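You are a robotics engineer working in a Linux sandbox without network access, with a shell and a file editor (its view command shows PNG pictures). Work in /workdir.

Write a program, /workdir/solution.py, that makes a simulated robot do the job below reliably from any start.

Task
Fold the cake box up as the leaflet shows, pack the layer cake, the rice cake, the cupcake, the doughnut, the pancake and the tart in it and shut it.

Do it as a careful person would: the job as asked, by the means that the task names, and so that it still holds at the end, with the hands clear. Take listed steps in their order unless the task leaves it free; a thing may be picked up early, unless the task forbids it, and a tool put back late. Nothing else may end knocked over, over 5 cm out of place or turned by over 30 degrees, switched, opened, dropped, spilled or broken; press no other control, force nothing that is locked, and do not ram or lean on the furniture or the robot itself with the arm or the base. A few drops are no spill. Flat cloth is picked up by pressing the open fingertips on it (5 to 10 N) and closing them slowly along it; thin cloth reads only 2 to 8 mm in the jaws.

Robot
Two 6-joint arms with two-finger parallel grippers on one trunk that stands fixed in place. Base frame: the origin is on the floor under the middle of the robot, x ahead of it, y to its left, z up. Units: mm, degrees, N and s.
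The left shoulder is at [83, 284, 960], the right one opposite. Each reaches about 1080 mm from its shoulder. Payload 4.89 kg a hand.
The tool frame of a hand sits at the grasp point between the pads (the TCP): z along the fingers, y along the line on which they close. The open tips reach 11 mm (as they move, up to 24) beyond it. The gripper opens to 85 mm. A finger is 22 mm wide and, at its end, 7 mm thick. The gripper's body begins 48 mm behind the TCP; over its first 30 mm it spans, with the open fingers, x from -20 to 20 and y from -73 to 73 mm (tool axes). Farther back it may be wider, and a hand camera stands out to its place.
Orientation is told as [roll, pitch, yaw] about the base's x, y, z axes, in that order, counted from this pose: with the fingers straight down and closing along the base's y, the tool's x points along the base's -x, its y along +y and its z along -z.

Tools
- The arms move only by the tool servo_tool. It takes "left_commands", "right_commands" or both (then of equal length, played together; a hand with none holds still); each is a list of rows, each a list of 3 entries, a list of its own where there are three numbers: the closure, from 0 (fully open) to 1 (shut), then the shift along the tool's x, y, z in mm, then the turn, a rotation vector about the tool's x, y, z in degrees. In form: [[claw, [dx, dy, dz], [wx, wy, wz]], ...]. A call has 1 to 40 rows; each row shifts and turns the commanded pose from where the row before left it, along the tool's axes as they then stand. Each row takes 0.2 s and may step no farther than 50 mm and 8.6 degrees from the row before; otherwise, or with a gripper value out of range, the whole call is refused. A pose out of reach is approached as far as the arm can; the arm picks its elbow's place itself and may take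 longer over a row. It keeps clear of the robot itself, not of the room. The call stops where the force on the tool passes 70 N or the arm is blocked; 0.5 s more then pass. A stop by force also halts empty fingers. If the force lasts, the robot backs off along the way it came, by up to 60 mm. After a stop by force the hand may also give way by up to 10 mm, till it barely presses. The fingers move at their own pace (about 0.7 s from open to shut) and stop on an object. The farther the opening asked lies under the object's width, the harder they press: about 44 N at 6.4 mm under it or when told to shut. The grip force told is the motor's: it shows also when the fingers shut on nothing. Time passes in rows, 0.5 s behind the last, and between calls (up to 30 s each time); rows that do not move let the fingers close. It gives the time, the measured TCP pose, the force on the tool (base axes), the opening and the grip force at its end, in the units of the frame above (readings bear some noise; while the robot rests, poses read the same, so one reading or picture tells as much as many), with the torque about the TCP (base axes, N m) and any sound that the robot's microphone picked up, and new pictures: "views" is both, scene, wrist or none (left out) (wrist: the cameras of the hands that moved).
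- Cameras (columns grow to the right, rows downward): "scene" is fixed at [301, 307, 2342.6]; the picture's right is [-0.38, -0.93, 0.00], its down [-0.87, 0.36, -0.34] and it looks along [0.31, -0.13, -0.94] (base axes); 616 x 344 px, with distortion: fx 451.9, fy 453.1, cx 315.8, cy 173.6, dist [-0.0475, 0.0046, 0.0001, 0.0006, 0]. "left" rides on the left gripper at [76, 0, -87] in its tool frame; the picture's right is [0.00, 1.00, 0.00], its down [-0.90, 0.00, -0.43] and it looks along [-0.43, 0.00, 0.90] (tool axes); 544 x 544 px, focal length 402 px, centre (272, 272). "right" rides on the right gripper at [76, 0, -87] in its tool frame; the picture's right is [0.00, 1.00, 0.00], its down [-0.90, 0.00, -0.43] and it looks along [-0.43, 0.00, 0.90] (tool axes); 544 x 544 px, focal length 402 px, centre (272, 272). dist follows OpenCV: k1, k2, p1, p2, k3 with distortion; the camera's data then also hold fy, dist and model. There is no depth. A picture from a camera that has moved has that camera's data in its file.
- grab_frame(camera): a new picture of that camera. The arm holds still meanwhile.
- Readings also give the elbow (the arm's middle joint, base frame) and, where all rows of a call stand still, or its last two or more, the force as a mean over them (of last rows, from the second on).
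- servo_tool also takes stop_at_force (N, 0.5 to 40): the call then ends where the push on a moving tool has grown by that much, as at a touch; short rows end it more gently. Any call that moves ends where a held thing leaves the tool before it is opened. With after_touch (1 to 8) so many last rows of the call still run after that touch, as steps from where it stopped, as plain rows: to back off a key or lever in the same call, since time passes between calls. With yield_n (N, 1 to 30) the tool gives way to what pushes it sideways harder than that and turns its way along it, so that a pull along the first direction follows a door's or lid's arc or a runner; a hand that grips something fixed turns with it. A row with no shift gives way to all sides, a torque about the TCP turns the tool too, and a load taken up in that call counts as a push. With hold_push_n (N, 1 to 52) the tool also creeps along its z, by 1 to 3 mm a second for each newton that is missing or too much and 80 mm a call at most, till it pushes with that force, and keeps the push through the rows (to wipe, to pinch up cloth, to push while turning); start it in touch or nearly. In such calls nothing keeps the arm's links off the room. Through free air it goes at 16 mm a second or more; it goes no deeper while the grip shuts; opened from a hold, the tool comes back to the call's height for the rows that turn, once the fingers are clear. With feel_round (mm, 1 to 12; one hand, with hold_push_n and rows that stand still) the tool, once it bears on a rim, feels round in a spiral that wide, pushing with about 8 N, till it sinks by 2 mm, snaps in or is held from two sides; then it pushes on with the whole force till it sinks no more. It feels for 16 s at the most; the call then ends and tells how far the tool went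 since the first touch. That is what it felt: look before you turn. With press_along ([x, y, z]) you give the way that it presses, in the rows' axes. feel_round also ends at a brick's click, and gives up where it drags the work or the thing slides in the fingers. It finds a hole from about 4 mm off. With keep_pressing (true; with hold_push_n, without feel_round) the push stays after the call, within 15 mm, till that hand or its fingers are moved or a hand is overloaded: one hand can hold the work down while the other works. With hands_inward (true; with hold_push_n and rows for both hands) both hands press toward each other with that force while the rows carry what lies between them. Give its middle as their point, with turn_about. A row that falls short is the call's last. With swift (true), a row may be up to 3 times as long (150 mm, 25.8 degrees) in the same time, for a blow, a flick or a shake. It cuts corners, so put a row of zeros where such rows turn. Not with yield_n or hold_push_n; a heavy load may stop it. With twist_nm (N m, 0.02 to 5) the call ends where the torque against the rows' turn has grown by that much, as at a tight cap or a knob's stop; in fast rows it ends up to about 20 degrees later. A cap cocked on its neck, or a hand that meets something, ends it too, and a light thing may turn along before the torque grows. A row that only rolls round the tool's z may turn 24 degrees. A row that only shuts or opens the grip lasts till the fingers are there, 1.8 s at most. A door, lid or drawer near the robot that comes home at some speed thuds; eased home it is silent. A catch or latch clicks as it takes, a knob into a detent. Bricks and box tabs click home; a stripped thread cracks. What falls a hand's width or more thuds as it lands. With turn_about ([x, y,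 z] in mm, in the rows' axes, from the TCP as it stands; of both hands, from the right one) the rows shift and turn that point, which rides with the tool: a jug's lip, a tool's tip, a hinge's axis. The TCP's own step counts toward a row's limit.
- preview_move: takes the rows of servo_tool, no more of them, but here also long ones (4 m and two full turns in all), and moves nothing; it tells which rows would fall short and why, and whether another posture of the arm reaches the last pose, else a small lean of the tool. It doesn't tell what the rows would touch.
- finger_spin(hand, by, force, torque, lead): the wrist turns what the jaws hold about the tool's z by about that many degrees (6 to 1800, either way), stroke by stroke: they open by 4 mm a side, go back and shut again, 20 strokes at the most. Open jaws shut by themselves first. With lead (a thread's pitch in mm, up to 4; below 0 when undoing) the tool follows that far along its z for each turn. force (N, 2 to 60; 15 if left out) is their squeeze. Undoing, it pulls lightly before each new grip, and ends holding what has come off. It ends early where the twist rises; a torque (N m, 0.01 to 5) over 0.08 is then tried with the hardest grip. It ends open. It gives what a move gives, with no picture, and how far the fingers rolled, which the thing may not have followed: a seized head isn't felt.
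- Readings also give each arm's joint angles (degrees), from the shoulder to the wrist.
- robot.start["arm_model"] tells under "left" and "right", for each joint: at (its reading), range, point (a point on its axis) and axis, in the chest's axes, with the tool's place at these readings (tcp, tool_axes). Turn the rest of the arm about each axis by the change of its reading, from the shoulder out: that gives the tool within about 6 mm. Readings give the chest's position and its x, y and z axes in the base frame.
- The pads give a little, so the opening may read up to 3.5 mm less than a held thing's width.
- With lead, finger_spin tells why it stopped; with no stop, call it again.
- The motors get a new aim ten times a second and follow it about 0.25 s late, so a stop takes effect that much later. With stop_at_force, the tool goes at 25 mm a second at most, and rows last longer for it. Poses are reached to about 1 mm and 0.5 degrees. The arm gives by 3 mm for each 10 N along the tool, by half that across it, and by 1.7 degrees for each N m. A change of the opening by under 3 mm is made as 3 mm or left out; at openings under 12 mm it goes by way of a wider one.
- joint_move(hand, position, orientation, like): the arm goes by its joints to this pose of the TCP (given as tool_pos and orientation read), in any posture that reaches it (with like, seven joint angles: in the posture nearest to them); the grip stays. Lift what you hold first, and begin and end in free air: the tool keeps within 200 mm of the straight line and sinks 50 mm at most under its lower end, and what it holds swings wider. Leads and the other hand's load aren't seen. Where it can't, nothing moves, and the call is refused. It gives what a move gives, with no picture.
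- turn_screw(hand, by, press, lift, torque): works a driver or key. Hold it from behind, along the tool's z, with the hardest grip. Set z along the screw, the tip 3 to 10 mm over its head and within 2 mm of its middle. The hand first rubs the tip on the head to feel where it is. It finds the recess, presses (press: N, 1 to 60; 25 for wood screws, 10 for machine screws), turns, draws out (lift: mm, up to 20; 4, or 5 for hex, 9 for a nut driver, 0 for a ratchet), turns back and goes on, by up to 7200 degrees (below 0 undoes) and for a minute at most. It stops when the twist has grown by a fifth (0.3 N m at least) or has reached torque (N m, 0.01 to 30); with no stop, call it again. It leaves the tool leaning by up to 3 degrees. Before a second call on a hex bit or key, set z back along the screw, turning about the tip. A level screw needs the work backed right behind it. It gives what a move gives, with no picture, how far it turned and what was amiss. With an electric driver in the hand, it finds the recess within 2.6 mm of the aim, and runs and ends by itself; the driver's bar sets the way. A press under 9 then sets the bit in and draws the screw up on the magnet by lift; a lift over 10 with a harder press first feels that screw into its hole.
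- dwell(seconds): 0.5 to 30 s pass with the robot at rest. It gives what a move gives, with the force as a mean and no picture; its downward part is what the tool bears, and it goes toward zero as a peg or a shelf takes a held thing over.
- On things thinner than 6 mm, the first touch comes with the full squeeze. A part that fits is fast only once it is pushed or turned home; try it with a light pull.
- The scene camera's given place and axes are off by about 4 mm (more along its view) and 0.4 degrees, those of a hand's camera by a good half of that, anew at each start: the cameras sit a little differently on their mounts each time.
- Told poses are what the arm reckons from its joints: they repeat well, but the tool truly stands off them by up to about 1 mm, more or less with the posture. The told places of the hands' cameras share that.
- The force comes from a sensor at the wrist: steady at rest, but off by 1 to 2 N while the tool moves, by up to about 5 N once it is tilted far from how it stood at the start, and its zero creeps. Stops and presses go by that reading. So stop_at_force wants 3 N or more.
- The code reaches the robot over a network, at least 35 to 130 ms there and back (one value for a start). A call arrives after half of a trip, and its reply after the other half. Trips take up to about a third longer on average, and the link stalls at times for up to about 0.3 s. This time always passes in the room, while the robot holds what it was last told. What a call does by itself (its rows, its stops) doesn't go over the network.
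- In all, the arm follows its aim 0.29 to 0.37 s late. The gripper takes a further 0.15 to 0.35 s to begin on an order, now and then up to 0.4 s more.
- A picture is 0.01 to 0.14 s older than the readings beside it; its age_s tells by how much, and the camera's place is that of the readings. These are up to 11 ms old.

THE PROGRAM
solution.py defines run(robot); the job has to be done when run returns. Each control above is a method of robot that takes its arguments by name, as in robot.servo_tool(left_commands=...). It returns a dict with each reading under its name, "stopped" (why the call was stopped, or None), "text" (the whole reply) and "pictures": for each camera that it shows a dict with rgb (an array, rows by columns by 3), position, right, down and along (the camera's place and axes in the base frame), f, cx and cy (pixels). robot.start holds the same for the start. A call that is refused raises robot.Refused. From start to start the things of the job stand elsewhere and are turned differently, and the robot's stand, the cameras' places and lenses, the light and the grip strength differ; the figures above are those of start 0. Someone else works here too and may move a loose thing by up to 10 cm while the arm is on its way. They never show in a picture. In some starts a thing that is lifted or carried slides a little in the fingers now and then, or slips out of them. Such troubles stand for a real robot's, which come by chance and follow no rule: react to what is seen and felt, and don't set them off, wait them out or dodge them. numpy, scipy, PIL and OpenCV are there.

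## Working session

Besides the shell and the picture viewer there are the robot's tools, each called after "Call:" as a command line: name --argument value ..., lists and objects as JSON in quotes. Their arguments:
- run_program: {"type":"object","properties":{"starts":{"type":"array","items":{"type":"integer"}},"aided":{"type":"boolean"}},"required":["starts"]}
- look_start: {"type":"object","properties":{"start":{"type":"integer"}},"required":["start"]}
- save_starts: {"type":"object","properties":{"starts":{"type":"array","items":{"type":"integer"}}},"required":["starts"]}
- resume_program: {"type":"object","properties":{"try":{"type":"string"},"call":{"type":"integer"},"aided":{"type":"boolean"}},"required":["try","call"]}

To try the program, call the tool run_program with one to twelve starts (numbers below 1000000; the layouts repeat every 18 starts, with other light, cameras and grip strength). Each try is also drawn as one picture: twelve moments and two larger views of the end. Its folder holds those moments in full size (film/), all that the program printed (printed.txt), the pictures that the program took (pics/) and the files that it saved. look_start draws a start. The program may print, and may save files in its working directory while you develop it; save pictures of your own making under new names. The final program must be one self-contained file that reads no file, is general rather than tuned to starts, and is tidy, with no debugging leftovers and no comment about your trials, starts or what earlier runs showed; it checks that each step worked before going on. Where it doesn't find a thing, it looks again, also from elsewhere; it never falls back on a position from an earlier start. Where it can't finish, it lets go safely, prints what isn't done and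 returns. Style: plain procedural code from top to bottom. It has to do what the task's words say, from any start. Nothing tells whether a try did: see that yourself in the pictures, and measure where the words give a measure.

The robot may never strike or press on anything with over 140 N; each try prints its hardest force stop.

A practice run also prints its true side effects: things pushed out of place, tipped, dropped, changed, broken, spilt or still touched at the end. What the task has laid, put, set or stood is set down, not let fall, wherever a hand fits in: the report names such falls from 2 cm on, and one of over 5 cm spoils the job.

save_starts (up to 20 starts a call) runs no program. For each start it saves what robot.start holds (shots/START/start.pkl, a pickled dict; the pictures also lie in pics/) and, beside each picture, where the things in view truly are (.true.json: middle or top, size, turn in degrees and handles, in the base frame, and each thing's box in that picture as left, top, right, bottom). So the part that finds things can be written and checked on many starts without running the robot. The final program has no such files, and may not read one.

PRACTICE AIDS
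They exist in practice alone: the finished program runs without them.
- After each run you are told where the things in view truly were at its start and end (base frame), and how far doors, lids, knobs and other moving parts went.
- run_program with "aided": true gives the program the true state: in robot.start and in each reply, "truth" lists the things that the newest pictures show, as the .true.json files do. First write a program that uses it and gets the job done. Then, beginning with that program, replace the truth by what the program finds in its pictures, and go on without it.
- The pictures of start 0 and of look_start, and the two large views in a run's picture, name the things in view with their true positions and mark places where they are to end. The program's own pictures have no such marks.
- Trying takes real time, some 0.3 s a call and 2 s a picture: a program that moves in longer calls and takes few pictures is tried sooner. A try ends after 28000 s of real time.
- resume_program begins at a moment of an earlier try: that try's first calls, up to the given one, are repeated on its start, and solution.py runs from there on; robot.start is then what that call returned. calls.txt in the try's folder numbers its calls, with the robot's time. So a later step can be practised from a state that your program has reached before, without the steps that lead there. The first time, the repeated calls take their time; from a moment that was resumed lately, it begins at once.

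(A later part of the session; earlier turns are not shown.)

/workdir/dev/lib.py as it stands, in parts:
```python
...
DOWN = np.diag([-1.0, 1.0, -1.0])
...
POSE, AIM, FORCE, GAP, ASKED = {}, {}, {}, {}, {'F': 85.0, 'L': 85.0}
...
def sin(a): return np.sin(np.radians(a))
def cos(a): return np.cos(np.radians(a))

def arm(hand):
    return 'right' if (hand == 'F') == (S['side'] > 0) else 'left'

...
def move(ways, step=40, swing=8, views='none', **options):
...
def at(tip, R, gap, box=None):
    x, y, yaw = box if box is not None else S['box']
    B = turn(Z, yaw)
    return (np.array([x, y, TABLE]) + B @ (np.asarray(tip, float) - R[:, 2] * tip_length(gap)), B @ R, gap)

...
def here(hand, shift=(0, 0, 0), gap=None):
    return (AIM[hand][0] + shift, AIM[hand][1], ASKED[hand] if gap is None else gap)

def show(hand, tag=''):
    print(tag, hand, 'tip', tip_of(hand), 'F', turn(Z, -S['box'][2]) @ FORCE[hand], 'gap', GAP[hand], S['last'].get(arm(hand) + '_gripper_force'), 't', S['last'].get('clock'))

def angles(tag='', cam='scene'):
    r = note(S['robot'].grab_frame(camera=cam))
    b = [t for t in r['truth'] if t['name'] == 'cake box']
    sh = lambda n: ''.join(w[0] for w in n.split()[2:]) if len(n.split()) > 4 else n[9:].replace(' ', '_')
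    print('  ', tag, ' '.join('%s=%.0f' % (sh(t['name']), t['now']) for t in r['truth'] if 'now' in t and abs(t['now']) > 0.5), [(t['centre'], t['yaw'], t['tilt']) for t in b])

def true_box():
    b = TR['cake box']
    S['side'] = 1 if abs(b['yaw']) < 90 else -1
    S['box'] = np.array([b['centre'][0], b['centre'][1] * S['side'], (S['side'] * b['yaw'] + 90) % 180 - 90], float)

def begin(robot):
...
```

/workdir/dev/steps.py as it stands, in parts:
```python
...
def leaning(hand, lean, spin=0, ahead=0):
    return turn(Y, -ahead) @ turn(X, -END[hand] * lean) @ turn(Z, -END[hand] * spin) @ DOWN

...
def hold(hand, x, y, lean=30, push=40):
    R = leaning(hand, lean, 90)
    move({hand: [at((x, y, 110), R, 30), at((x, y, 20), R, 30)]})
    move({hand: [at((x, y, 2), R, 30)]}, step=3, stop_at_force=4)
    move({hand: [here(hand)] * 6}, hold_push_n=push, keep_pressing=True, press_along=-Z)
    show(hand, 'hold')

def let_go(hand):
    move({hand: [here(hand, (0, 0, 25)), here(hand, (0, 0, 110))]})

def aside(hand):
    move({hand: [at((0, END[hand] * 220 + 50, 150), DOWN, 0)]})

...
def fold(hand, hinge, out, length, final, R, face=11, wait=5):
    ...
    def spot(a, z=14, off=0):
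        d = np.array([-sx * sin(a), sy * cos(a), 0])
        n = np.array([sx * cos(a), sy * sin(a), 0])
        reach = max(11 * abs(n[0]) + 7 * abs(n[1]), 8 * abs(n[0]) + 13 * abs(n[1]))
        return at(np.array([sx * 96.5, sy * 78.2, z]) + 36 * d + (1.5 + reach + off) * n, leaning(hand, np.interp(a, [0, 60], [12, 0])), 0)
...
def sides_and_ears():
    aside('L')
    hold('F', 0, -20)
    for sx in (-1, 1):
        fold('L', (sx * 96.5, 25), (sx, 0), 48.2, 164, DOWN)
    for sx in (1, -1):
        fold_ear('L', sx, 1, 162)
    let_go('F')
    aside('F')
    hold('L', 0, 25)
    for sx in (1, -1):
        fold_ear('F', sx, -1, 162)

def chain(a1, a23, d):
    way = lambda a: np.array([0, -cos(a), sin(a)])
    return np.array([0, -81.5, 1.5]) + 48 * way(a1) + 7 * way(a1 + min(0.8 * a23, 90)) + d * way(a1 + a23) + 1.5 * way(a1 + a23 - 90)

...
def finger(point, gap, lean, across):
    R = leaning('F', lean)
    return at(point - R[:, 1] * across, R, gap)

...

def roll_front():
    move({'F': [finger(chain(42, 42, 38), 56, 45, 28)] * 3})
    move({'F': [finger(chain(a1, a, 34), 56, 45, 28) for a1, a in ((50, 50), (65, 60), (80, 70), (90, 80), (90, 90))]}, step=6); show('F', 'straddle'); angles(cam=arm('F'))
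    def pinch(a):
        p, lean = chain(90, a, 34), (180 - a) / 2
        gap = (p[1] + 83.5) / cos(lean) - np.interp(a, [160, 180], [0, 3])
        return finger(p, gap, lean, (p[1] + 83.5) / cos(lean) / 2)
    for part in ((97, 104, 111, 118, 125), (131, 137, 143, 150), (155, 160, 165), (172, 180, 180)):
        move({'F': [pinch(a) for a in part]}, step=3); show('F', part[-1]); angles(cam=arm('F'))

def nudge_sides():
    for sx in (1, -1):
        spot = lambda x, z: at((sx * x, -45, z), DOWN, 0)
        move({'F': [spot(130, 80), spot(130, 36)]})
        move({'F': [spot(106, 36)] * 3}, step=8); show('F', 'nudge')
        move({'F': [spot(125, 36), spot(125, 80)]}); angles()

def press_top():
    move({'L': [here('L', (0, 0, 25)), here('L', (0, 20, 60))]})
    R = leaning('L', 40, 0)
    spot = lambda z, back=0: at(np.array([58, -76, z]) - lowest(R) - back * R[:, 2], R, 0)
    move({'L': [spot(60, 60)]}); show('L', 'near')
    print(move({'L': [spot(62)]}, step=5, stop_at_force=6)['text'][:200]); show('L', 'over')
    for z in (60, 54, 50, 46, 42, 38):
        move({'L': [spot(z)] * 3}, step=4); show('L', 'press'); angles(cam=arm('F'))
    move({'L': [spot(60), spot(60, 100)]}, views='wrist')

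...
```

```bash
cd /workdir && head -c 5000 runs/023_start0/printed.txt
```

```text
hold F tip [  1.1 -19.2   7.5] F [-7.5 -2.6 39.5] gap 31.7 7.3 t 24.3
pry miss -0.6 low -9.2 push 12.9
 L tip [-143.8   26.4   16.6] F [-13.    2.7   1.8] gap 0.0 33.9 t 37.1
    left_side=32 [([668.0, 5.0, 741.0], 0.0, 0)]
   rest left_side=12 [([668.0, 5.0, 741.0], 0.0, 0)]
final L tip [-68.4  25.1  16.7] F [-3.6 -0.7  8.7] gap 0.0 34.0 t 50.8
    left_side=158 lbe=-70 lfe=-70 [([669.0, 5.0, 741.0], 0.0, 0)]
    left_side=92 lbe=-38 lfe=-38 [([669.0, 5.0, 741.0], 0.0, 0)]
pry miss 5.1 low -0.2 push 13.0
 L tip [149.2  27.5  29.4] F [13.2  3.   3.6] gap 0.0 33.7 t 64.3
    right_side=38 left_side=92 lfe=-38 [([667.0, 5.0, 741.0], 0.0, 0)]
   rest right_side=14 left_side=92 lfe=-38 [([667.0, 5.0, 741.0], 0.0, 0)]
final L tip [76.2 25.9 16.9] F [6.6 0.9 6.8] gap 0.0 33.6 t 78.0
    right_side=158 rbe=-69 left_side=92 rfe=-69 lfe=-38 [([667.0, 5.0, 741.0], 0.0, 0)]
    right_side=92 left_side=92 rbe=-37 lfe=-38 rfe=-37 [([667.0, 5.0, 741.0], 0.0, 0)]
    rbe=-8 right_side=92 front_wall=1 left_side=92 lfe=-38 [([670.0, -1.0, 741.0], -4.0, 0)]
    front_wall=1 rbe=-8 left_side=92 right_side=92 lfe=-38 [([671.0, -1.0, 741.0], -4.0, 0)]
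    lbe=172 left_side=73 front_wall=1 right_side=92 rfe=-37 lfe=-38 [([672.0, -1.0, 741.0], -4.0, 0)]
    lbe=92 front_wall=1 right_side=92 left_side=74 rfe=-37 [([672.0, -1.0, 741.0], -4.0, 0)]
   ! stopped in row 3 (right hand): the held thing left the tool; the commanded pose is now the measured one
hold L tip [ 0.6 24.8  7.5] F [-5.6 -0.3 40. ] gap 31.7 7.2 t 112.2
    right_side=83 lbe=92 left_side=74 wall_top=1 rbe=-8 [([659.0, 23.0, 741.0], -4.0, 0)]
    rfe=88 lbe=92 right_side=83 left_side=74 rbe=-8 wall_top=1 [([660.0, 22.0, 741.0], -4.0, 0)]
    left_side=74 lbe=92 right_side=83 rfe=88 rbe=-8 [([660.0, 21.0, 741.0], -4.0, 0)]
    lbe=92 right_side=83 left_side=74 wall_top=1 rfe=88 [([660.0, 21.0, 741.0], -4.0, 0)]
low F tip [ -93.1 -210.4  -24.2] F [-1.  -1.5 -1. ] gap 0.0 34.7 t 136.0
under F tip [ -92.8 -172.3   -4.1] F [-0.4 -4.2 -1.8] gap 0.0 35.1 t 139.0
90 F tip [ -0.  -86.5  86.7] F [-0.5 -3.  -1.7] gap 0.0 34.6 t 144.3
    inner_wall=6 wall_top=7 front_wall=86 lbe=92 right_side=83 rfe=89 left_side=74 [([661.0, 20.0, 741.0], -5.0, 0)]
45 F tip [ -0.2 -62.8  79.1] F [-0.7 -3.8  3.8] gap 0.0 34.9 t 147.0
    inner_wall=12 wall_top=19 front_wall=95 lbe=92 right_side=82 left_side=74 rfe=140 [([661.0, 20.0, 741.0], -5.0, 0)]
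75 F tip [ -0.3 -50.9  64.5] F [ 0.6 -1.6  4.9] gap 0.0 35.1 t 149.0
    inner_wall=13 wall_top=49 front_wall=96 lbe=92 rfe=136 right_side=80 left_side=73 [([661.0, 20.0, 741.0], -5.0, 0)]
95 F tip [  0.7 -42.4  55.4] F [-0.2 -7.3 12. ] gap 0.0 34.9 t 151.0
    inner_wall=12 wall_top=67 front_wall=96 lbe=92 rfe=137 right_side=80 left_side=73 [([661.0, 20.0, 741.0], -5.0, 0)]
115 F tip [  0.8 -41.3  54.3] F [ -4.6 -15.5  36.2] gap 0.0 33.8 t 152.7
    inner_wall=12 wall_top=68 front_wall=96 lbe=92 rfe=139 right_side=81 left_side=73 [([661.0, 20.0, 741.0], -5.0, 0)]
125 F tip [  0.7 -41.9  53.5] F [ -6.5 -10.6  44.1] gap 0.0 34.2 t 153.9
    inner_wall=13 wall_top=69 front_wall=96 lbe=92 rfe=140 right_side=82 left_side=73 [([661.0, 20.0, 741.0], -5.0, 0)]
free F tip [  -0.5 -125.4   80.8] F [ 0.4  0.1 -0.4] gap 0.0 34.6 t 161.5
    inner_wall=2 wall_top=40 front_wall=54 lbe=92 right_side=84 left_side=74 rfe=88 [([661.0, 20.0, 741.0], -5.0, 0)]
straddle F tip [  0.  -63.   35.9] F [ 0.5 -6.4  2.7] gap 56.5 2.8 t 169.1
    wall_top=71 front_wall=91 inner_wall=11 rfe=99 lbe=92 right_side=86 left_side=74 [([661.0, 20.0, 741.0], -5.0, 0)]
   ! stopped in row 6 (right hand): the held thing left the tool; the commanded pose is now the measured one
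   ! stopped in row 5 (right hand): the held thing left the tool; the commanded pose is now the measured one
   ! stopped in row 3 (right hand): the held thing left the tool; the commanded pose is now the measured one
125 F tip [  0.2 -64.2  22.5] F [-0.4 -1.2  1.6] gap 42.8 1.2 t 177.0
    wall_top=97 front_wall=90 inner_wall=21 rfe=90 lbe=92 right_side=91 left_side=74 [([662.0, 20.0, 741.0], -5.0, 0)]
150 F tip [  0.2 -70.8  18.2] F [ 1.1 -1.1  2. ] gap 27.4 3.7 t 178.7
    wall_top=99 front_wall=90 inner_wall=48 rfe=90 lbe=92 right_side=91 left_side=74 [([662.0, 20.0, 741.0], -5.0, 0)]
165 F tip [  0.2 -73.4  17.7] F [1.1 1.6 3.9] gap 22.0 15.7 t 180.7
    wall_top=99 front_wall=90 inner_wall=58 rfe=90 lbe=92 right_side=91 left_side=74 [([662.0, 20.0, 741.0], -5.0, 0)]
180 F tip [  0.2 -74.2  19.1] F [0.2 6.5 6.2] gap 20.9 36.9 t 182.2
    wall_top=98 inner_wall=61 front_wall=89 rfe=90 lbe=92 right_side=91 left_side=74 [([662.0, 20.0, 741.0], -5.0, 0)]
   open wall_top=97 inner_wall=61 front_wall=89 rfe=90 lbe=92 right_side=91 left_side=74 [([662.0, 20.0, 741.0], -5.0, 0)]
```

```bash
cd /workdir
python3 - <<'E'
s=open('dev/steps.py').read()
s=s.replace("48.2, 164, DOWN)","48.2, 146, DOWN)")
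a=s.index('def roll_front'); b=s.index('def nudge_sides')
s=s[:a]+'''def roll_front():
    line = -35 * X
    move({'F': [finger(chain(42, 42, 38) + line, 56, 45, 28)] * 3})
    move({'F': [finger(chain(a1, a, 34) + line, 56, 45, 28) for a1, a in ((50, 50), (65, 60), (80, 70), (90, 80), (90, 90))]}, step=6); show('F', 'straddle'); angles(cam=arm('F'))
    def pinch(a):
        p, lean = chain(90, a, 32) + line, (180 - a) / 2
        gap = (p[1] + 83.5) / cos(lean)
        return finger(p, gap - np.interp(a, [160, 180], [0, 3]), lean, gap / 2)
    for part in ((97, 104, 111, 118, 125, 131, 137, 143, 150), (155, 160, 165, 172, 180, 180)):
        move({'F': [pinch(a) for a in part]}, step=3); show('F', part[-1]); angles(cam=arm('F'))

'''+s[b:]
s=s.replace("R = leaning('L', 40, 0)","R = leaning('L', 35, 0)").replace("np.array([58, -76, z])","np.array([72, -77, z])")
s=s.replace("print(move({'L': [spot(62)]}, step=5, stop_at_force=6)['text'][:200])","move({'L': [spot(62)]}, step=5)")
s=s.replace("for z in (60, 54, 50, 46, 42, 38):","for z in (55, 50, 46, 42, 38, 34, 30):")
s=s.replace("min(0.8 * a23, 90)","min(0.5 * a23, 60)")
open('dev/steps.py','w').write(s)
E
cat > dev/run1.py <<'E'

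def run(robot):
    begin(robot)
    roll_front()
    press_top()
    angles(cam=arm('F'))
    move({'F': [here('F', gap=30)] * 4}); angles('open', cam=arm('F'))
E
cat dev/lib.py dev/steps.py dev/run1.py > solution.py
```

```text
(no output)
```

Call:
resume_program --try "runs/020_start0" --call 107 --aided true

```text
start 0: the program ran to its end; ended at 244 s after 28 calls; force stops 0; side effects: kuih box inner is still touched; picture: runs/024_start0/film.png
truly, at the start (base frame, mm): cake box middle [842.0, 8.0, 741.0], turned 17.0 degrees; layer cake middle [879.0, 631.0, 765.0], turned 155.0 degrees; cake box inside top [841.0, 10.0, 743.0], turned 17.0 degrees; rice cake middle [758.0, -331.0, 765.0], turned -52.0 degrees; cupcake middle [831.0, 561.0, 767.0], turned 143.0 degrees; doughnut middle [833.0, -290.0, 760.0], turned -64.0 degrees; pancake middle [782.0, 491.0, 761.0], turned 158.0 degrees; tart middle [908.0, -250.0, 761.0], turned -49.0 degrees; cake box lid flap middle [751.0, 297.0, 741.0], turned to 0.0 degrees (shut 90.0, open 0.0); cake box left lid wing middle [674.0, 175.0, 741.0], turned to 0.0 degrees (shut 90.0, open 0.0); cake box lid middle [780.0, 205.0, 741.0], turned to 0.0 degrees (shut 90.0, open 0.0); leaf board middle [831.0, 561.0, 745.0], turned 148.0 degrees; cake box right lid wing middle [885.0, 241.0, 741.0], turned to 0.0 degrees (shut 90.0, open 0.0); cake box left back ear middle [695.0, 72.0, 741.0], turned to 0.0 degrees (shut 90.0, open 0.0); cake box back wall middle [810.0, 109.0, 741.0], turned to -0.0 degrees (shut 90.0, open 0.0)
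truly, at the end (base frame, mm): cake box middle [665.0, 0.0, 741.0], turned 3.0 degrees; layer cake middle [879.0, 631.0, 765.0], turned 155.0 degrees; cake box inside top [665.0, 2.0, 743.0], turned 3.0 degrees; rice cake middle [758.0, -331.0, 765.0], turned -52.0 degrees; cupcake middle [831.0, 561.0, 767.0], turned 143.0 degrees; doughnut middle [833.0, -290.0, 760.0], turned -64.0 degrees; pancake middle [782.0, 491.0, 761.0], turned 158.0 degrees; tart middle [908.0, -250.0, 761.0], turned -49.0 degrees; cake box wall top middle [669.0, -81.0, 792.0], turned to 47.4 degrees (shut 90.0, open 0.0); cake box inner wall middle [668.0, -65.0, 775.0], turned to 100.6 degrees (shut 90.0, open 0.0); cake box left front ear middle [601.0, -81.0, 767.0], turned to 89.4 degrees (shut 90.0, open 0.0); cake box front wall middle [669.0, -82.0, 766.0], turned to 87.5 degrees (shut 90.0, open 0.0); cake box left side middle [568.0, -4.0, 766.0], turned to 87.7 degrees (shut 90.0, open 0.0); cake box right front ear middle [737.0, -75.0, 767.0], turned to 89.4 degrees (shut 90.0, open 0.0); cake box right side middle [763.0, 5.0, 766.0], turned to 87.7 degrees (shut 90.0, open 0.0); cake box left back ear middle [591.0, 80.0, 767.0], turned to 80.3 degrees (shut 90.0, open 0.0)
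truly, parts that move: cake box lid flap turns from 90 (shut) to 0 (open) degrees: 0 at the start, 0 to 0 on the way, 0 at the end; cake box left lid wing turns from 90 (shut) to 0 (open) degrees: 0 at the start, 0 to 0 on the way, 0 at the end; cake box lid turns from 90 (shut) to 0 (open) degrees: 0 at the start, 0 to 0 on the way, 0 at the end; cake box right lid wing turns from 90 (shut) to 0 (open) degrees: 0 at the start, 0 to 0 on the way, 0 at the end; cake box left back ear turns from 90 (shut) to 0 (open) degrees: 0 at the start, 0 to 80.4 on the way, 80.3 at the end; cake box back wall turns from 90 (shut) to 0 (open) degrees: -0 at the start, -0.1 to -0 on the way, -0.1 at the end; cake box left front ear turns from 90 (shut) to 0 (open) degrees: 84.6 at the start, 84.6 to 109.1 on the way, 89.4 at the end; cake box right back ear turns from 90 (shut) to 0 (open) degrees: 85.5 at the start, 85.5 to 85.5 on the way, 85.5 at the end
straddle F tip [-34.7 -62.5  37.4] F [-1.2 -2.4  1.2] gap 56.9 1.3 t 216.4
    wall_top=39 inner_wall=50 lfe=90 front_wall=87 rbe=86 lbe=80 left_side=82 [([665.0, 5.0, 741.0], 2.0, 0)]
150 F tip [-35.1 -68.8  26.8] F [0.1 2.8 6.5] gap 29.2 20.2 t 219.0
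    wall_top=37 inner_wall=102 lfe=89 front_wall=88 rbe=86 lbe=80 left_side=84 [([665.0, 5.0, 741.0], 2.0, 0)]
180 F tip [-34.8 -74.3  24.2] F [-0.5 10.   4.3] gap 17.6 26.1 t 221.0
    wall_top=49 inner_wall=114 lfe=90 front_wall=89 rbe=86 lbe=80 left_side=86 [([666.0, 5.0, 741.0], 2.0, 0)]
near L tip [ 71.7 -48.  112.6] F [0.  0.2 0.7] gap 0.0 35.2 t 225.6
over L tip [ 71.3 -82.9  65.1] F [ 0.5 -0.   0.3] gap 0.0 35.5 t 228.7
press L tip [ 72.  -83.3  58.2] F [ 0.2 -0.4  1.7] gap 0.0 35.2 t 230.2
    wall_top=59 lfe=90 inner_wall=120 front_wall=90 rfe=90 right_side=88 left_side=88 rbe=86 [([666.0, 5.0, 742.0], 2.0, 0)]
press L tip [ 71.9 -83.2  54.2] F [ 0.8 -0.4  3.3] gap 0.0 35.6 t 231.9
    wall_top=59 lfe=90 inner_wall=120 front_wall=90 rfe=90 right_side=88 left_side=88 rbe=86 [([666.0, 5.0, 742.0], 2.0, 0)]
press L tip [ 72.2 -83.3  53.4] F [-0.5 -0.3 10.1] gap 0.0 35.1 t 233.3
    wall_top=59 lfe=90 inner_wall=120 front_wall=90 rfe=90 right_side=88 left_side=88 rbe=86 [([666.0, 5.0, 742.0], 2.0, 0)]
press L tip [ 72.3 -83.6  53.1] F [-1.  -0.4 16.6] gap 0.0 35.7 t 234.8
    wall_top=60 lfe=90 inner_wall=120 front_wall=90 rfe=90 right_side=88 left_side=88 rbe=86 [([666.0, 5.0, 742.0], 2.0, 0)]
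press L tip [ 72.3 -83.6  53.1] F [-1.3 -2.3 24.4] gap 0.0 35.5 t 236.2
    wall_top=60 lfe=90 inner_wall=120 front_wall=90 rfe=90 right_side=88 left_side=88 rbe=86 [([666.0, 5.0, 742.0], 2.0, 0)]
press L tip [ 72.4 -83.5  53. ] F [-2.2 -0.  31.9] gap 0.0 35.4 t 237.6
    wall_top=60 lfe=90 inner_wall=119 front_wall=90 rfe=90 right_side=88 left_side=88 rbe=86 [([666.0, 5.0, 742.0], 2.0, 0)]
press L tip [ 72.1 -83.5  53.1] F [-4.1  0.6 39.5] gap 0.0 35.2 t 239.1
    wall_top=61 lfe=90 inner_wall=119 front_wall=90 rfe=90 right_side=88 left_side=88 rbe=86 [([666.0, 5.0, 742.0], 2.0, 0)]
    wall_top=61 lfe=90 inner_wall=119 front_wall=90 left_side=88 rfe=90 right_side=88 lbe=80 [([665.0, 6.0, 742.0], 2.0, 0)]
   open wall_top=47 inner_wall=101 lfe=89 front_wall=88 left_side=88 rfe=89 right_side=88 lbe=80 [([665.0, 0.0, 741.0], 3.0, 0)]
```

```bash
cd /workdir && sed -n 107,120p runs/024_start0/calls.txt | tr '\n' ';'
cat > dev/run1.py <<'E'

def run(robot):
    begin(robot)
    ASKED['F'] = 7.5
    move({'L': [here('L', (0, 0, 25)), here('L', (0, 20, 60))]})
    angles(cam=arm('F'))
    move({'L': [at((55, -10, 65), leaning('L', 35, 90), 30)]}, views='wrist')
    R = leaning('L', 25, 0)
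    spot = lambda y, z, back=0: at(np.array([75, y, z]) - back * R[:, 2], R, 0)
    move({'L': [spot(-75, 65, 60)]})
    for y in (-87, -84, -81, -78, -75, -72, -69):
        move({'L': [spot(y, 64)]}, step=8)
        move({'L': [spot(y, 44)]}, step=2, stop_at_force=4); show('L', y)
    move({'L': [spot(-75, 64)]}, step=8)
    for z in (52, 46, 40, 34):
        move({'L': [spot(-75, z)] * 3}, step=4); show('L', 'press'); angles(cam=arm('F'))
    for g in (11, 14):
        move({'F': [here('F', gap=g)] * 5}); show('F'); show('L'); angles(cam=arm('F'))
    move({'L': [spot(-75, 64)]}, step=8)
    move({'F': [here('F', gap=30)] * 4}); angles('open', cam=arm('F'))
E
cat dev/lib.py dev/steps.py dev/run1.py > solution.py
```

```text
107 209.5 s grab_frame;108 211.8 s servo_tool;109 216.4 s servo_tool;110 216.5 s grab_frame;111 219.0 s servo_tool;112 219.1 s grab_frame;113 221.0 s servo_tool;114 221.1 s grab_frame;115 222.5 s servo_tool;116 225.6 s servo_tool;117 228.7 s servo_tool;118 230.2 s servo_tool;119 230.3 s grab_frame;120 231.9 s servo_tool;
```

Call:
resume_program --try "runs/024_start0" --call 113 --aided true

```text
start 0: the program ran to its end; ended at 268 s after 34 calls; force stops 0; side effects: none; picture: runs/025_start0/film.png
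truly, at the start (base frame, mm): cake box middle [842.0, 8.0, 741.0], turned 17.0 degrees; layer cake middle [879.0, 631.0, 765.0], turned 155.0 degrees; cake box inside top [841.0, 10.0, 743.0], turned 17.0 degrees; rice cake middle [758.0, -331.0, 765.0], turned -52.0 degrees; cupcake middle [831.0, 561.0, 767.0], turned 143.0 degrees; doughnut middle [833.0, -290.0, 760.0], turned -64.0 degrees; pancake middle [782.0, 491.0, 761.0], turned 158.0 degrees; tart middle [908.0, -250.0, 761.0], turned -49.0 degrees; cake box lid flap middle [751.0, 297.0, 741.0], turned to 0.0 degrees (shut 90.0, open 0.0); cake box left lid wing middle [674.0, 175.0, 741.0], turned to 0.0 degrees (shut 90.0, open 0.0); cake box lid middle [780.0, 205.0, 741.0], turned to 0.0 degrees (shut 90.0, open 0.0); leaf board middle [831.0, 561.0, 745.0], turned 148.0 degrees; cake box right lid wing middle [885.0, 241.0, 741.0], turned to 0.0 degrees (shut 90.0, open 0.0); cake box left back ear middle [695.0, 72.0, 741.0], turned to 0.0 degrees (shut 90.0, open 0.0); cake box back wall middle [810.0, 109.0, 741.0], turned to -0.0 degrees (shut 90.0, open 0.0)
truly, at the end (base frame, mm): cake box middle [666.0, 5.0, 742.0], turned 2.0 degrees; layer cake middle [879.0, 631.0, 765.0], turned 155.0 degrees; cake box inside top [666.0, 6.0, 743.0], turned 2.0 degrees; rice cake middle [758.0, -331.0, 765.0], turned -52.0 degrees; cupcake middle [831.0, 561.0, 767.0], turned 143.0 degrees; doughnut middle [833.0, -290.0, 760.0], turned -64.0 degrees; pancake middle [782.0, 491.0, 761.0], turned 158.0 degrees; tart middle [908.0, -250.0, 761.0], turned -49.0 degrees; cake box wall top middle [669.0, -74.0, 790.0], turned to 89.0 degrees (shut 90.0, open 0.0); cake box left front ear middle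 [602.0, -76.0, 766.0], turned to 89.6 degrees (shut 90.0, open 0.0); cake box inner wall middle [669.0, -70.0, 766.0], turned to 90.2 degrees (shut 90.0, open 0.0); cake box front wall middle [669.0, -77.0, 766.0], turned to 89.4 degrees (shut 90.0, open 0.0); cake box right front ear middle [737.0, -71.0, 766.0], turned to 89.6 degrees (shut 90.0, open 0.0); cake box right side middle [763.0, 8.0, 766.0], turned to 89.2 degrees (shut 90.0, open 0.0); cake box left side middle [570.0, 1.0, 766.0], turned to 89.2 degrees (shut 90.0, open 0.0); cake box right back ear middle [733.0, 88.0, 766.0], turned to 85.5 degrees (shut 90.0, open 0.0)
truly, parts that move: cake box lid flap turns from 90 (shut) to 0 (open) degrees: 0 at the start, 0 to 0 on the way, 0 at the end; cake box left lid wing turns from 90 (shut) to 0 (open) degrees: 0 at the start, 0 to 0 on the way, 0 at the end; cake box lid turns from 90 (shut) to 0 (open) degrees: 0 at the start, 0 to 0 on the way, 0 at the end; cake box right lid wing turns from 90 (shut) to 0 (open) degrees: 0 at the start, 0 to 0 on the way, 0 at the end; cake box left back ear turns from 90 (shut) to 0 (open) degrees: 0 at the start, 0 to 80.4 on the way, 80.3 at the end; cake box back wall turns from 90 (shut) to 0 (open) degrees: -0 at the start, -0.4 to -0 on the way, -0.4 at the end; cake box inner wall turns from 90 (shut) to 0 (open) degrees: 36.3 at the start, 36.3 to 120.7 on the way, 90.2 at the end; cake box wall top turns from 90 (shut) to 0 (open) degrees: 26.4 at the start, 26.4 to 89.6 on the way, 89 at the end
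    wall_top=59 lfe=90 inner_wall=121 front_wall=91 rbe=86 lbe=80 left_side=88 [([666.0, 5.0, 742.0], 2.0, 0)]
-87 L tip [ 75.4 -87.2  63.6] F [ 2.   1.  -0.2] gap 0.0 35.7 t 231.1
-84 L tip [ 75.  -84.6  52.8] F [ 1.9 -0.5  1.1] gap 0.0 35.6 t 234.4
-81 L tip [ 75.1 -81.5  54.6] F [ 1.5 -0.9  1.8] gap 0.0 34.8 t 237.7
-78 L tip [ 75.2 -78.5  55.6] F [ 1.4 -0.9  1.9] gap 0.0 34.9 t 240.9
-75 L tip [ 74.9 -74.8  53.6] F [ 0.3 -0.1  1.7] gap 0.0 33.3 t 244.1
-72 L tip [ 75.  -72.4  52.4] F [ 0.6 -1.   1.5] gap 0.0 35.3 t 247.6
-69 L tip [ 75.1 -68.2  48.6] F [ 0.9 -0.3  0.2] gap 0.0 35.8 t 251.5
press L tip [ 75.4 -75.8  53.6] F [ 0.1 -0.5  4.3] gap 0.0 35.1 t 254.6
    wall_top=60 lfe=90 inner_wall=120 front_wall=90 rfe=90 right_side=88 left_side=88 rbe=86 [([666.0, 5.0, 742.0], 2.0, 0)]
press L tip [ 75.6 -75.7  53.1] F [-2.2  1.4 13.6] gap 0.0 34.5 t 256.2
    wall_top=60 lfe=90 inner_wall=119 front_wall=90 rfe=90 right_side=88 left_side=88 rbe=86 [([666.0, 5.0, 742.0], 2.0, 0)]
press L tip [ 75.6 -75.4  52.9] F [-5.8  2.3 25.3] gap 0.0 34.0 t 257.9
    wall_top=60 lfe=90 inner_wall=119 front_wall=90 rfe=90 right_side=88 left_side=88 rbe=86 [([666.0, 5.0, 742.0], 2.0, 0)]
press L tip [ 75.7 -75.5  52.7] F [-6.   2.2 36. ] gap 0.0 33.4 t 259.5
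    wall_top=61 lfe=90 inner_wall=118 front_wall=90 rfe=90 right_side=88 left_side=88 rbe=86 [([666.0, 5.0, 742.0], 2.0, 0)]
   ! heard: click, click
 F tip [-35.  -78.8  23. ] F [ 1.   0.5 -0.4] gap 11.2 0.0 t 261.8
 L tip [ 76.1 -75.1  50.2] F [-3.9  2.8 30.5] gap 0.0 33.5 t 261.8
    wall_top=88 lfe=90 inner_wall=92 front_wall=89 rfe=90 right_side=89 left_side=89 rbe=86 [([666.0, 5.0, 742.0], 2.0, 0)]
 F tip [-34.6 -79.1  22.5] F [ 0.7  0.3 -0.2] gap 14.4 0.1 t 263.6
 L tip [ 76.2 -75.1  50. ] F [-3.5  2.7 30.1] gap 0.0 33.6 t 263.6
    wall_top=90 lfe=90 inner_wall=90 front_wall=89 rfe=90 right_side=89 left_side=89 rbe=86 [([667.0, 5.0, 742.0], 2.0, 0)]
   open wall_top=89 lfe=90 inner_wall=90 front_wall=89 rfe=90 right_side=89 left_side=89 rbe=86 [([666.0, 5.0, 742.0], 2.0, 0)]
```

```bash
cd /workdir
tail -2 runs/025_start0/calls.txt
cat >> dev/steps.py <<'E'

def lid_point(back, lid, d):
    way = lambda a: np.array([0, cos(a), sin(a)])
    return np.array([0, 81.5, 1.5]) + 48.2 * way(back) + d * way(back + lid) + 1.5 * way(back + lid - 90)

def lid_finger(point, lean, across=-7):
    R = leaning('L', lean)
    return at(point - R[:, 1] * across, R, 0)

def wings_and_flap():
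    aside('L')
    hold('F', 0, 180)
    for sx in (-1, 1):
        fold('L', (sx * 92.2, 228), (sx, 0), 40, 170, DOWN)
    fold('L', (0, 282.6), (0, 1), 40.4, 172, leaning('L', 0, 90))
    let_go('F')

def raise_lid():
    hold('F', 0, -25)
    corner = -93 * X
    start = corner + [0, 306, -12]
    move({'L': [lid_finger(start + 100 * Z, 45), lid_finger(start + 20 * Z, 45)]})
    move({'L': [lid_finger(start - 8 * Z, 45)]}, step=4, stop_at_force=6); show('L', 'low')
    move({'L': [lid_finger(corner + [0, 277, -20], 45), lid_finger(corner + [0, 264, 0], 45)]}, step=5, stop_at_force=15); show('L', 'under')
    move({'L': [lid_finger(lid_point(a, 6, 133) + corner * np.interp(a, [10, 50], [1, 0]), np.interp(a, [30, 90], [45, 30])) for a in range(0, 93, 3)]}); show('L', '90'); angles(); angles(cam=arm('L'))
    move({'L': [lid_finger(lid_point(91, a, 133), np.interp(a, [10, 70], [30, 0])) for a in range(9, 42, 3)]}); show('L', '40'); angles(cam=arm('L'))

def shut_lid():
    move({'F': [here('F', (0, 0, 10)), here('F', (0, -40, 70)), here('F', (0, -110, 70))]})
    R = leaning('F', 45)
    move({'F': [at((0, -120, 30), R, 0), at((0, -91, 30), R, 0)]})
    for part in ((45, 50, 55, 60), (65, 70), (73, 76), (79, 82), (85, 88), (90, 92), (94,), (96,)):
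        move({'L': [lid_finger(lid_point(91, a, 133), np.interp(a, [10, 70], [30, 0])) for a in part]}, step=5); show('L', part[-1]); angles(cam=arm('L'))
    move({'L': [here('L', (0, 0, 100))]}, step=10, views='both'); angles(cam=arm('L'))
E
cat > dev/run1.py <<'E'

def run(robot):
    begin(robot)
    move({'F': [here('F', (0, 0, 100))], 'L': [here('L', (0, 100, 60))]})
    wings_and_flap()
    true_box()
    raise_lid()
    shut_lid()
E
cat dev/lib.py dev/steps.py dev/run1.py > solution.py
```

```text
146 268.1 s servo_tool
147 268.1 s grab_frame
```

Call:
resume_program --try "runs/025_start0" --call 146 --aided true

```text
start 0: the program ran to its end; ended at 416 s after 78 calls; force stops 0; side effects: none; picture: runs/026_start0/film.png
truly, at the start (base frame, mm): cake box middle [842.0, 8.0, 741.0], turned 17.0 degrees; layer cake middle [879.0, 631.0, 765.0], turned 155.0 degrees; cake box inside top [841.0, 10.0, 743.0], turned 17.0 degrees; rice cake middle [758.0, -331.0, 765.0], turned -52.0 degrees; cupcake middle [831.0, 561.0, 767.0], turned 143.0 degrees; doughnut middle [833.0, -290.0, 760.0], turned -64.0 degrees; pancake middle [782.0, 491.0, 761.0], turned 158.0 degrees; tart middle [908.0, -250.0, 761.0], turned -49.0 degrees; cake box lid flap middle [751.0, 297.0, 741.0], turned to 0.0 degrees (shut 90.0, open 0.0); cake box left lid wing middle [674.0, 175.0, 741.0], turned to 0.0 degrees (shut 90.0, open 0.0); cake box lid middle [780.0, 205.0, 741.0], turned to 0.0 degrees (shut 90.0, open 0.0); leaf board middle [831.0, 561.0, 745.0], turned 148.0 degrees; cake box right lid wing middle [885.0, 241.0, 741.0], turned to 0.0 degrees (shut 90.0, open 0.0); cake box left back ear middle [695.0, 72.0, 741.0], turned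 to 0.0 degrees (shut 90.0, open 0.0); cake box back wall middle [810.0, 109.0, 741.0], turned to -0.0 degrees (shut 90.0, open 0.0)
truly, at the end (base frame, mm): cake box middle [669.0, 0.0, 741.0], turned 2.0 degrees; layer cake middle [879.0, 631.0, 765.0], turned 155.0 degrees; cake box inside top [669.0, 2.0, 743.0], turned 2.0 degrees; rice cake middle [758.0, -331.0, 765.0], turned -52.0 degrees; cupcake middle [831.0, 561.0, 767.0], turned 143.0 degrees; doughnut middle [833.0, -290.0, 760.0], turned -64.0 degrees; pancake middle [782.0, 491.0, 761.0], turned 158.0 degrees; tart middle [908.0, -250.0, 761.0], turned -49.0 degrees; cake box wall top middle [671.0, -78.0, 790.0], turned to 88.9 degrees (shut 90.0, open 0.0); cake box front wall middle [671.0, -82.0, 766.0], turned to 89.4 degrees (shut 90.0, open 0.0); cake box inner wall middle [671.0, -75.0, 766.0], turned to 90.2 degrees (shut 90.0, open 0.0); cake box left front ear middle [604.0, -80.0, 766.0], turned to 89.6 degrees (shut 90.0, open 0.0); cake box left side middle [572.0, -3.0, 766.0], turned to 89.1 degrees (shut 90.0, open 0.0); cake box right side middle [766.0, 3.0, 766.0], turned to 89.1 degrees (shut 90.0, open 0.0); cake box right back ear middle [736.0, 83.0, 766.0], turned to 85.4 degrees (shut 90.0, open 0.0); cake box left back ear middle [596.0, 81.0, 766.0], turned to 80.3 degrees (shut 90.0, open 0.0)
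truly, parts that move: cake box lid flap turns from 90 (shut) to 0 (open) degrees: 0 at the start, 0 to 172 on the way, 172 at the end; cake box left lid wing turns from 90 (shut) to 0 (open) degrees: 0 at the start, -0.1 to 167.4 on the way, 98.4 at the end; cake box lid turns from 90 (shut) to 0 (open) degrees: 0 at the start, 0 to 0.1 on the way, 0.1 at the end; cake box right lid wing turns from 90 (shut) to 0 (open) degrees: 0 at the start, 0 to 169.9 on the way, 99.9 at the end; cake box left back ear turns from 90 (shut) to 0 (open) degrees: 0 at the start, 0 to 80.4 on the way, 80.3 at the end; cake box back wall turns from 90 (shut) to 0 (open) degrees: -0 at the start, -0.4 to -0 on the way, -0.1 at the end; cake box wall top turns from 90 (shut) to 0 (open) degrees: 48.3 at the start, 48.3 to 89.6 on the way, 88.9 at the end; cake box inner wall turns from 90 (shut) to 0 (open) degrees: 113.5 at the start, 90.2 to 120.7 on the way, 90.2 at the end
 the measured one
hold F tip [  0.6 -25.6   7.5] F [-6.9 -2.1 39.1] gap 31.3 7.4 t 373.8
low L tip [-92.8 309.8 -24.8] F [ 0.4 -0.5  1.4] gap 0.0 35.6 t 379.7
under L tip [-92.6 269.3  -4.6] F [0.2 1.9 0.6] gap 0.0 35.3 t 382.6
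90 L tip [ -0.3  74.7 179. ] F [ 0.6 -0.1  0.9] gap 0.0 35.7 t 389.6
    inner_wall=90 front_wall=89 wall_top=89 rfe=90 lfe=90 right_side=89 left_side=89 rbe=85 [([669.0, 4.0, 741.0], 1.0, 0)]
    inner_wall=90 front_wall=89 wall_top=89 lfe=90 right_side=89 left_side=89 rbe=85 lbe=80 [([669.0, 4.0, 741.0], 1.0, 0)]
40 L tip [ -0.2   2.6 152. ] F [0.5 0.1 0.7] gap 0.0 35.3 t 392.7
    inner_wall=90 front_wall=89 wall_top=89 lfe=90 right_side=89 left_side=89 rbe=85 lbe=80 [([669.0, 4.0, 741.0], 1.0, 0)]
   ! stopped in row 4 (right hand): the held thing left the tool; the commanded pose is now the measured one
60 L tip [  0.9 -28.6 116.3] F [-0.4  0.   0.7] gap 0.0 34.9 t 402.7
    wall_top=89 front_wall=89 inner_wall=90 lfe=90 left_side=89 right_side=89 rbe=85 lbe=80 [([669.0, 0.0, 741.0], 2.0, 0)]
70 L tip [ -0.2 -37.8  94.1] F [-0.  -0.8  0.3] gap 0.0 35.1 t 404.7
    wall_top=89 front_wall=89 inner_wall=90 lfe=90 left_side=89 right_side=89 rbe=85 lbe=80 [([669.0, 0.0, 741.0], 2.0, 0)]
76 L tip [ -0.5 -41.7  80.6] F [0.8 0.1 0.2] gap 0.0 35.1 t 406.4
    wall_top=89 front_wall=89 inner_wall=90 lfe=90 left_side=89 right_side=89 rbe=85 lbe=80 [([669.0, 0.0, 741.0], 2.0, 0)]
82 L tip [ -0.6 -44.6  67.6] F [ 0.2 -0.   0.6] gap 0.0 35.5 t 408.0
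    wall_top=89 front_wall=89 inner_wall=90 lfe=90 left_side=89 right_side=89 rbe=85 lbe=80 [([669.0, 0.0, 741.0], 2.0, 0)]
88 L tip [ -0.4 -45.7  53.1] F [ 0.5 -0.   0.7] gap 0.0 35.6 t 409.6
    wall_top=89 front_wall=89 inner_wall=90 lfe=90 left_side=89 right_side=89 rbe=85 lbe=80 [([669.0, 0.0, 741.0], 2.0, 0)]
92 L tip [ -0.4 -45.8  44.1] F [0.8 0.6 0. ] gap 0.0 35.7 t 410.9
    wall_top=89 front_wall=89 inner_wall=90 lfe=90 left_side=89 right_side=89 rbe=85 lbe=80 [([669.0, 0.0, 741.0], 2.0, 0)]
94 L tip [ -0.5 -45.5  39.6] F [0.4 2.  0.6] gap 0.0 35.5 t 411.9
    wall_top=89 front_wall=89 inner_wall=90 lfe=90 left_side=89 right_side=89 rbe=85 lbe=80 [([669.0, 0.0, 741.0], 2.0, 0)]
96 L tip [ -0.1 -44.9  35.2] F [1.  0.6 0.4] gap 0.0 35.0 t 412.9
    wall_top=89 front_wall=89 inner_wall=90 lfe=90 left_side=89 right_side=89 rbe=85 lbe=80 [([669.0, 0.0, 741.0], 2.0, 0)]
    wall_top=89 front_wall=89 inner_wall=90 lfe=90 left_side=89 right_side=89 rbe=85 lbe=80 [([669.0, 0.0, 741.0], 2.0, 0)]
```

```bash
cd /workdir && head -c 3000 runs/026_start0/printed.txt
```

```text
hold F tip [  0.4 179.8   7.7] F [-10.1  -6.3  40.3] gap 31.3 8.2 t 279.6
pry miss -0.7 low -7.6 push 13.1
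 L tip [-132.6  229.6   12.8] F [-13.3   3.7   2.3] gap 0.0 34.1 t 292.6
    llw=32 lbe=80 rbe=86 left_side=89 [([668.0, 5.0, 742.0], 1.0, 0)]
   rest llw=13 lbe=80 rbe=86 left_side=89 [([668.0, 5.0, 742.0], 1.0, 0)]
final L tip [-70.  228.3   9.1] F [-0.4 -0.9  3.3] gap 0.0 33.9 t 306.5
    llw=167 lbe=80 rbe=85 left_side=89 [([668.0, 5.0, 742.0], 1.0, 0)]
    lbe=80 rbe=85 left_side=89 right_side=89 [([668.0, 5.0, 742.0], 1.0, 0)]
pry miss 4.8 low 0.2 push 14.6
 L tip [138.  229.4  24.9] F [15.4  3.3  4.7] gap 0.0 34.2 t 320.6
    rlw=38 llw=98 lbe=80 rbe=85 left_side=89 [([668.0, 5.0, 742.0], 2.0, 0)]
   rest rlw=16 llw=98 lbe=80 rbe=85 left_side=89 [([668.0, 5.0, 742.0], 2.0, 0)]
final L tip [ 76.2 228.1   8.5] F [1.8 0.  3.3] gap 0.0 34.1 t 334.5
    rlw=170 llw=98 lbe=80 rbe=85 left_side=89 [([668.0, 5.0, 742.0], 2.0, 0)]
    llw=98 lbe=80 rbe=85 left_side=89 right_side=89 [([668.0, 5.0, 742.0], 2.0, 0)]
pry miss 0.3 low 0.2 push 15.4
 L tip [  0.2 325.5  24.7] F [-0.6 15.7  6.2] gap 0.0 33.6 t 349.0
    llw=98 rlw=100 lbe=80 rbe=85 left_side=89 right_side=89 [([668.0, 4.0, 742.0], 2.0, 0)]
   rest lid_flap=15 llw=98 rlw=100 lbe=80 rbe=85 left_side=89 [([668.0, 4.0, 742.0], 2.0, 0)]
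final L tip [  0.1 261.3   7.5] F [-0.6  0.   2.8] gap 0.0 33.8 t 363.1
    llw=98 rlw=100 lbe=80 rbe=85 left_side=89 right_side=89 [([668.0, 4.0, 742.0], 2.0, 0)]
    llw=98 rlw=100 lbe=80 rbe=85 left_side=89 right_side=89 [([668.0, 4.0, 742.0], 2.0, 0)]
   ! stopped in row 4 (right hand): the held thing left the tool; the commanded pose is now the measured one
hold F tip [  0.6 -25.6   7.5] F [-6.9 -2.1 39.1] gap 31.3 7.4 t 373.8
low L tip [-92.8 309.8 -24.8] F [ 0.4 -0.5  1.4] gap 0.0 35.6 t 379.7
under L tip [-92.6 269.3  -4.6] F [0.2 1.9 0.6] gap 0.0 35.3 t 382.6
90 L tip [ -0.3  74.7 179. ] F [ 0.6 -0.1  0.9] gap 0.0 35.7 t 389.6
    inner_wall=90 front_wall=89 wall_top=89 rfe=90 lfe=90 right_side=89 left_side=89 rbe=85 [([669.0, 4.0, 741.0], 1.0, 0)]
    inner_wall=90 front_wall=89 wall_top=89 lfe=90 right_side=89 left_side=89 rbe=85 lbe=80 [([669.0, 4.0, 741.0], 1.0, 0)]
40 L tip [ -0.2   2.6 152. ] F [0.5 0.1 0.7] gap 0.0 35.3 t 392.7
    inner_wall=90 front_wall=89 wall_top=89 lfe=90 right_side=89 left_side=89 rbe=85 lbe=80 [([669.0, 4.0, 741.0], 1.0, 0)]
   ! stopped in row 4 (right hand): the held thing left the tool; the commanded pose is now the measured one
60 L tip [  0.9 -28.6 116.3] F [-0.4  0.   0.7] gap 0.0 34.9 t 402.7
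    wall_top=89 front_wall=89 inner_wall=90 lfe=90 left_side=89 right_side=89 rbe=85 lbe=80 [([669.0, 0.0, 741.0], 2.0, 0)]
70 L tip [ -0.2 -37.8  94.1] F [-0.  -0.8  0.3] gap 0.0 35.1 t 404.7
    wall_top=89 front_wall=89 inner_wall=90 lfe=90 left_side=89 right_side=89 rbe=85 lbe=80 [([669.0, 0.0, 741.0], 2.0, 0)]
76 L tip [ -0.5 -41.7  80.6] F [0.8 0.1 0.2] gap 0.0 35.1 t 406.4
    wall_top=89 front_wall=89 inner_wall=9
```

```bash
cd /workdir && ls runs/026_start0/pics | grep png | tr '\n' ' '; python3 -c "
from PIL import Image
import glob
fs=sorted(glob.glob('runs/026_start0/film/*'))
print(fs)
im=Image.new('RGB',(1280,800))
for i,f in enumerate(fs[6:10]): im.paste(Image.open(f).crop((150,130,470,330)).resize((640,400)),(640*(i%2),400*(i//2)))
im.save('pics/m.png')"
```

```text
197_scene.png 199_scene.png 202_scene.png 204_scene.png 210_scene.png 212_scene.png 215_scene.png 217_scene.png 223_scene.png 225_scene.png 228_scene.png 230_scene.png 241_scene.png 242_left.png 244_left.png 249_left.png 251_left.png 253_left.png 255_left.png 257_left.png 260_left.png 262_left.png 264_left.png 265_left.png 265_scene.png 266_left.png ['runs/026_start0/film/00_219s.png', 'runs/026_start0/film/01_244s.png', 'runs/026_start0/film/02_272s.png', 'runs/026_start0/film/03_293s.png', 'runs/026_start0/film/04_307s.png', 'runs/026_start0/film/05_321s.png', 'runs/026_start0/film/06_335s.png', 'runs/026_start0/film/07_349s.png', 'runs/026_start0/film/08_363s.png', 'runs/026_start0/film/09_390s.png', 'runs/026_start0/film/10_411s.png', 'runs/026_start0/film/11_416s.png']
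```

View /workdir/pics/m.png

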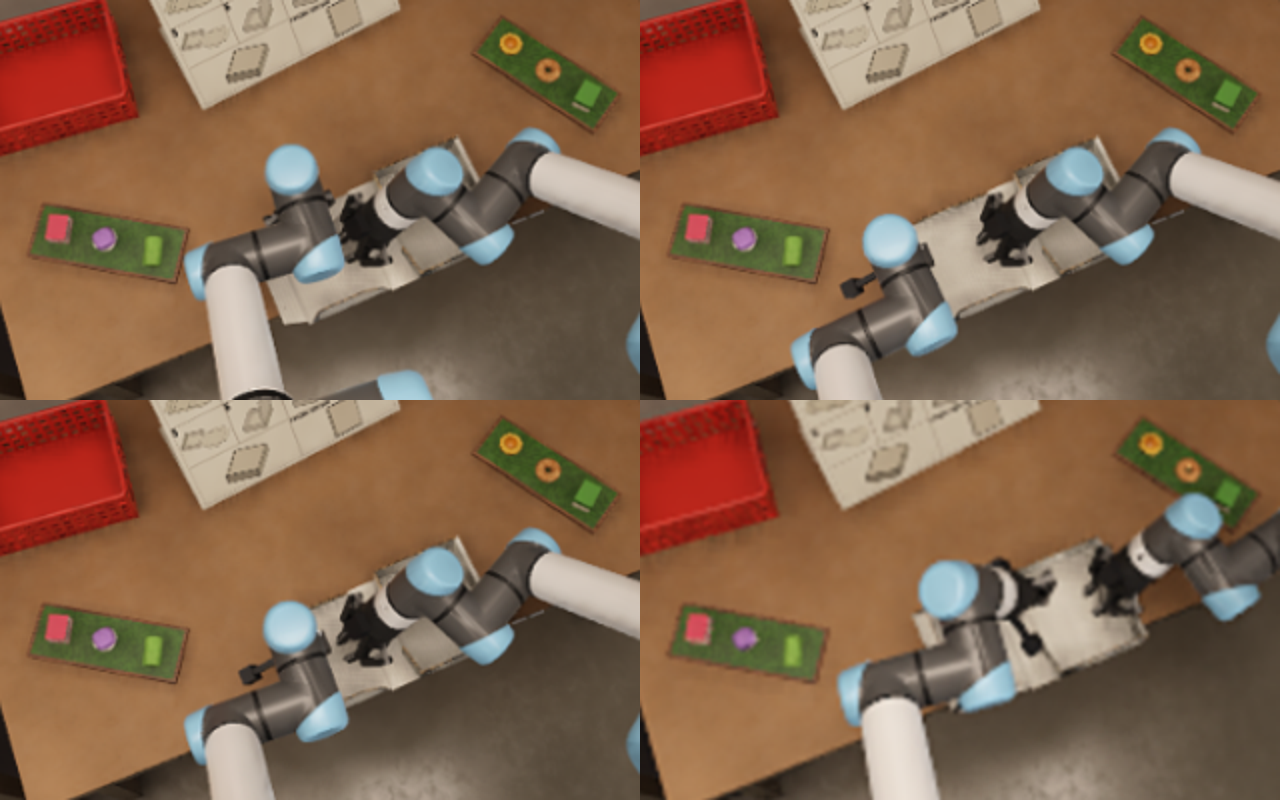

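```bash
cd /workdir && python3 -c "
from PIL import Image
im=Image.new('RGB',(1280,544))
im.paste(Image.open('runs/026_start0/pics/265_scene.png').crop((170,130,400,300)).resize((736,544),Image.LANCZOS),(0,0))
im.paste(Image.open('runs/026_start0/pics/265_left.png'),(736,0))
im.save('pics/m.png')"; sed -n 180,205p runs/026_start0/calls.txt | tr '\n' ';'
```

```text
180 342.7 s servo_tool;181 344.7 s servo_tool;182 349.0 s servo_tool;183 349.1 s grab_frame;184 350.3 s servo_tool;185 350.4 s grab_frame;186 357.5 s servo_tool;187 363.1 s dwell;188 363.2 s grab_frame;189 365.3 s servo_tool;190 365.4 s grab_frame;191 366.6 s servo_tool;192 367.6 s servo_tool;193 370.1 s servo_tool;194 371.9 s servo_tool;195 373.8 s servo_tool;196 377.6 s servo_tool;197 379.7 s servo_tool;198 382.6 s servo_tool;199 389.6 s servo_tool;200 389.7 s grab_frame;201 389.8 s grab_frame;202 392.7 s servo_tool;203 392.8 s grab_frame;204 394.2 s servo_tool;205 395.3 s servo_tool;
```

View /workdir/pics/m.png

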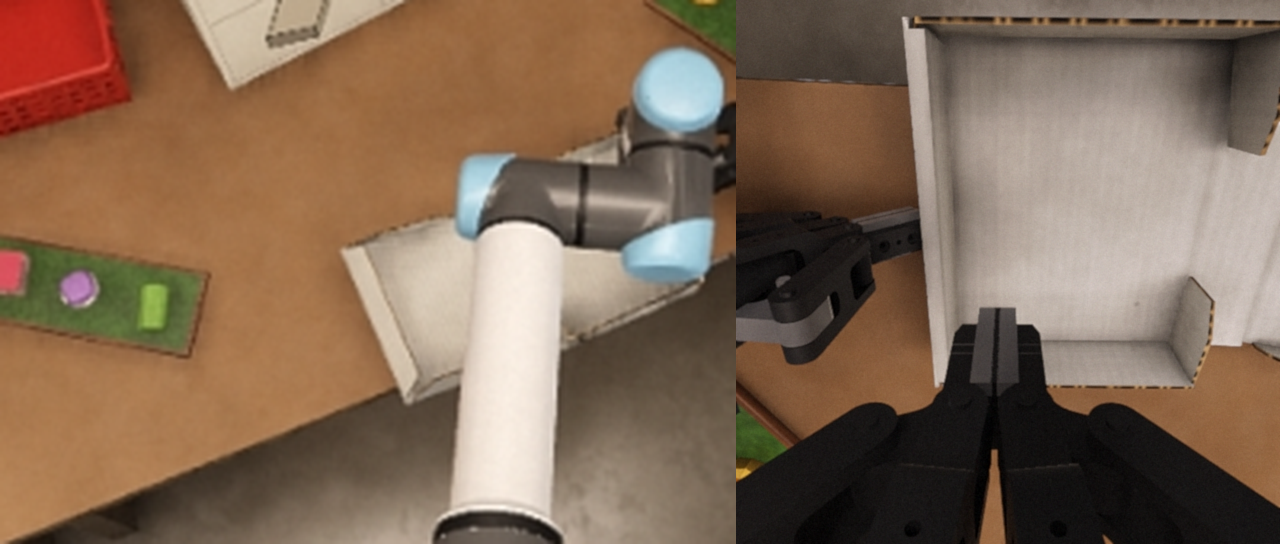

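```bash
cd /workdir
python3 - <<'E'
s=open('dev/steps.py').read()
s=s.replace("""    hold('F', 0, -25)
    corner = -93 * X""","""    corner = -83 * X""")
open('dev/steps.py','w').write(s)
E
cat > dev/run1.py <<'E'

def run(robot):
    begin(robot)
    raise_lid()
    shut_lid()
E
cat dev/lib.py dev/steps.py dev/run1.py > solution.py
```

```text
(no output)
```

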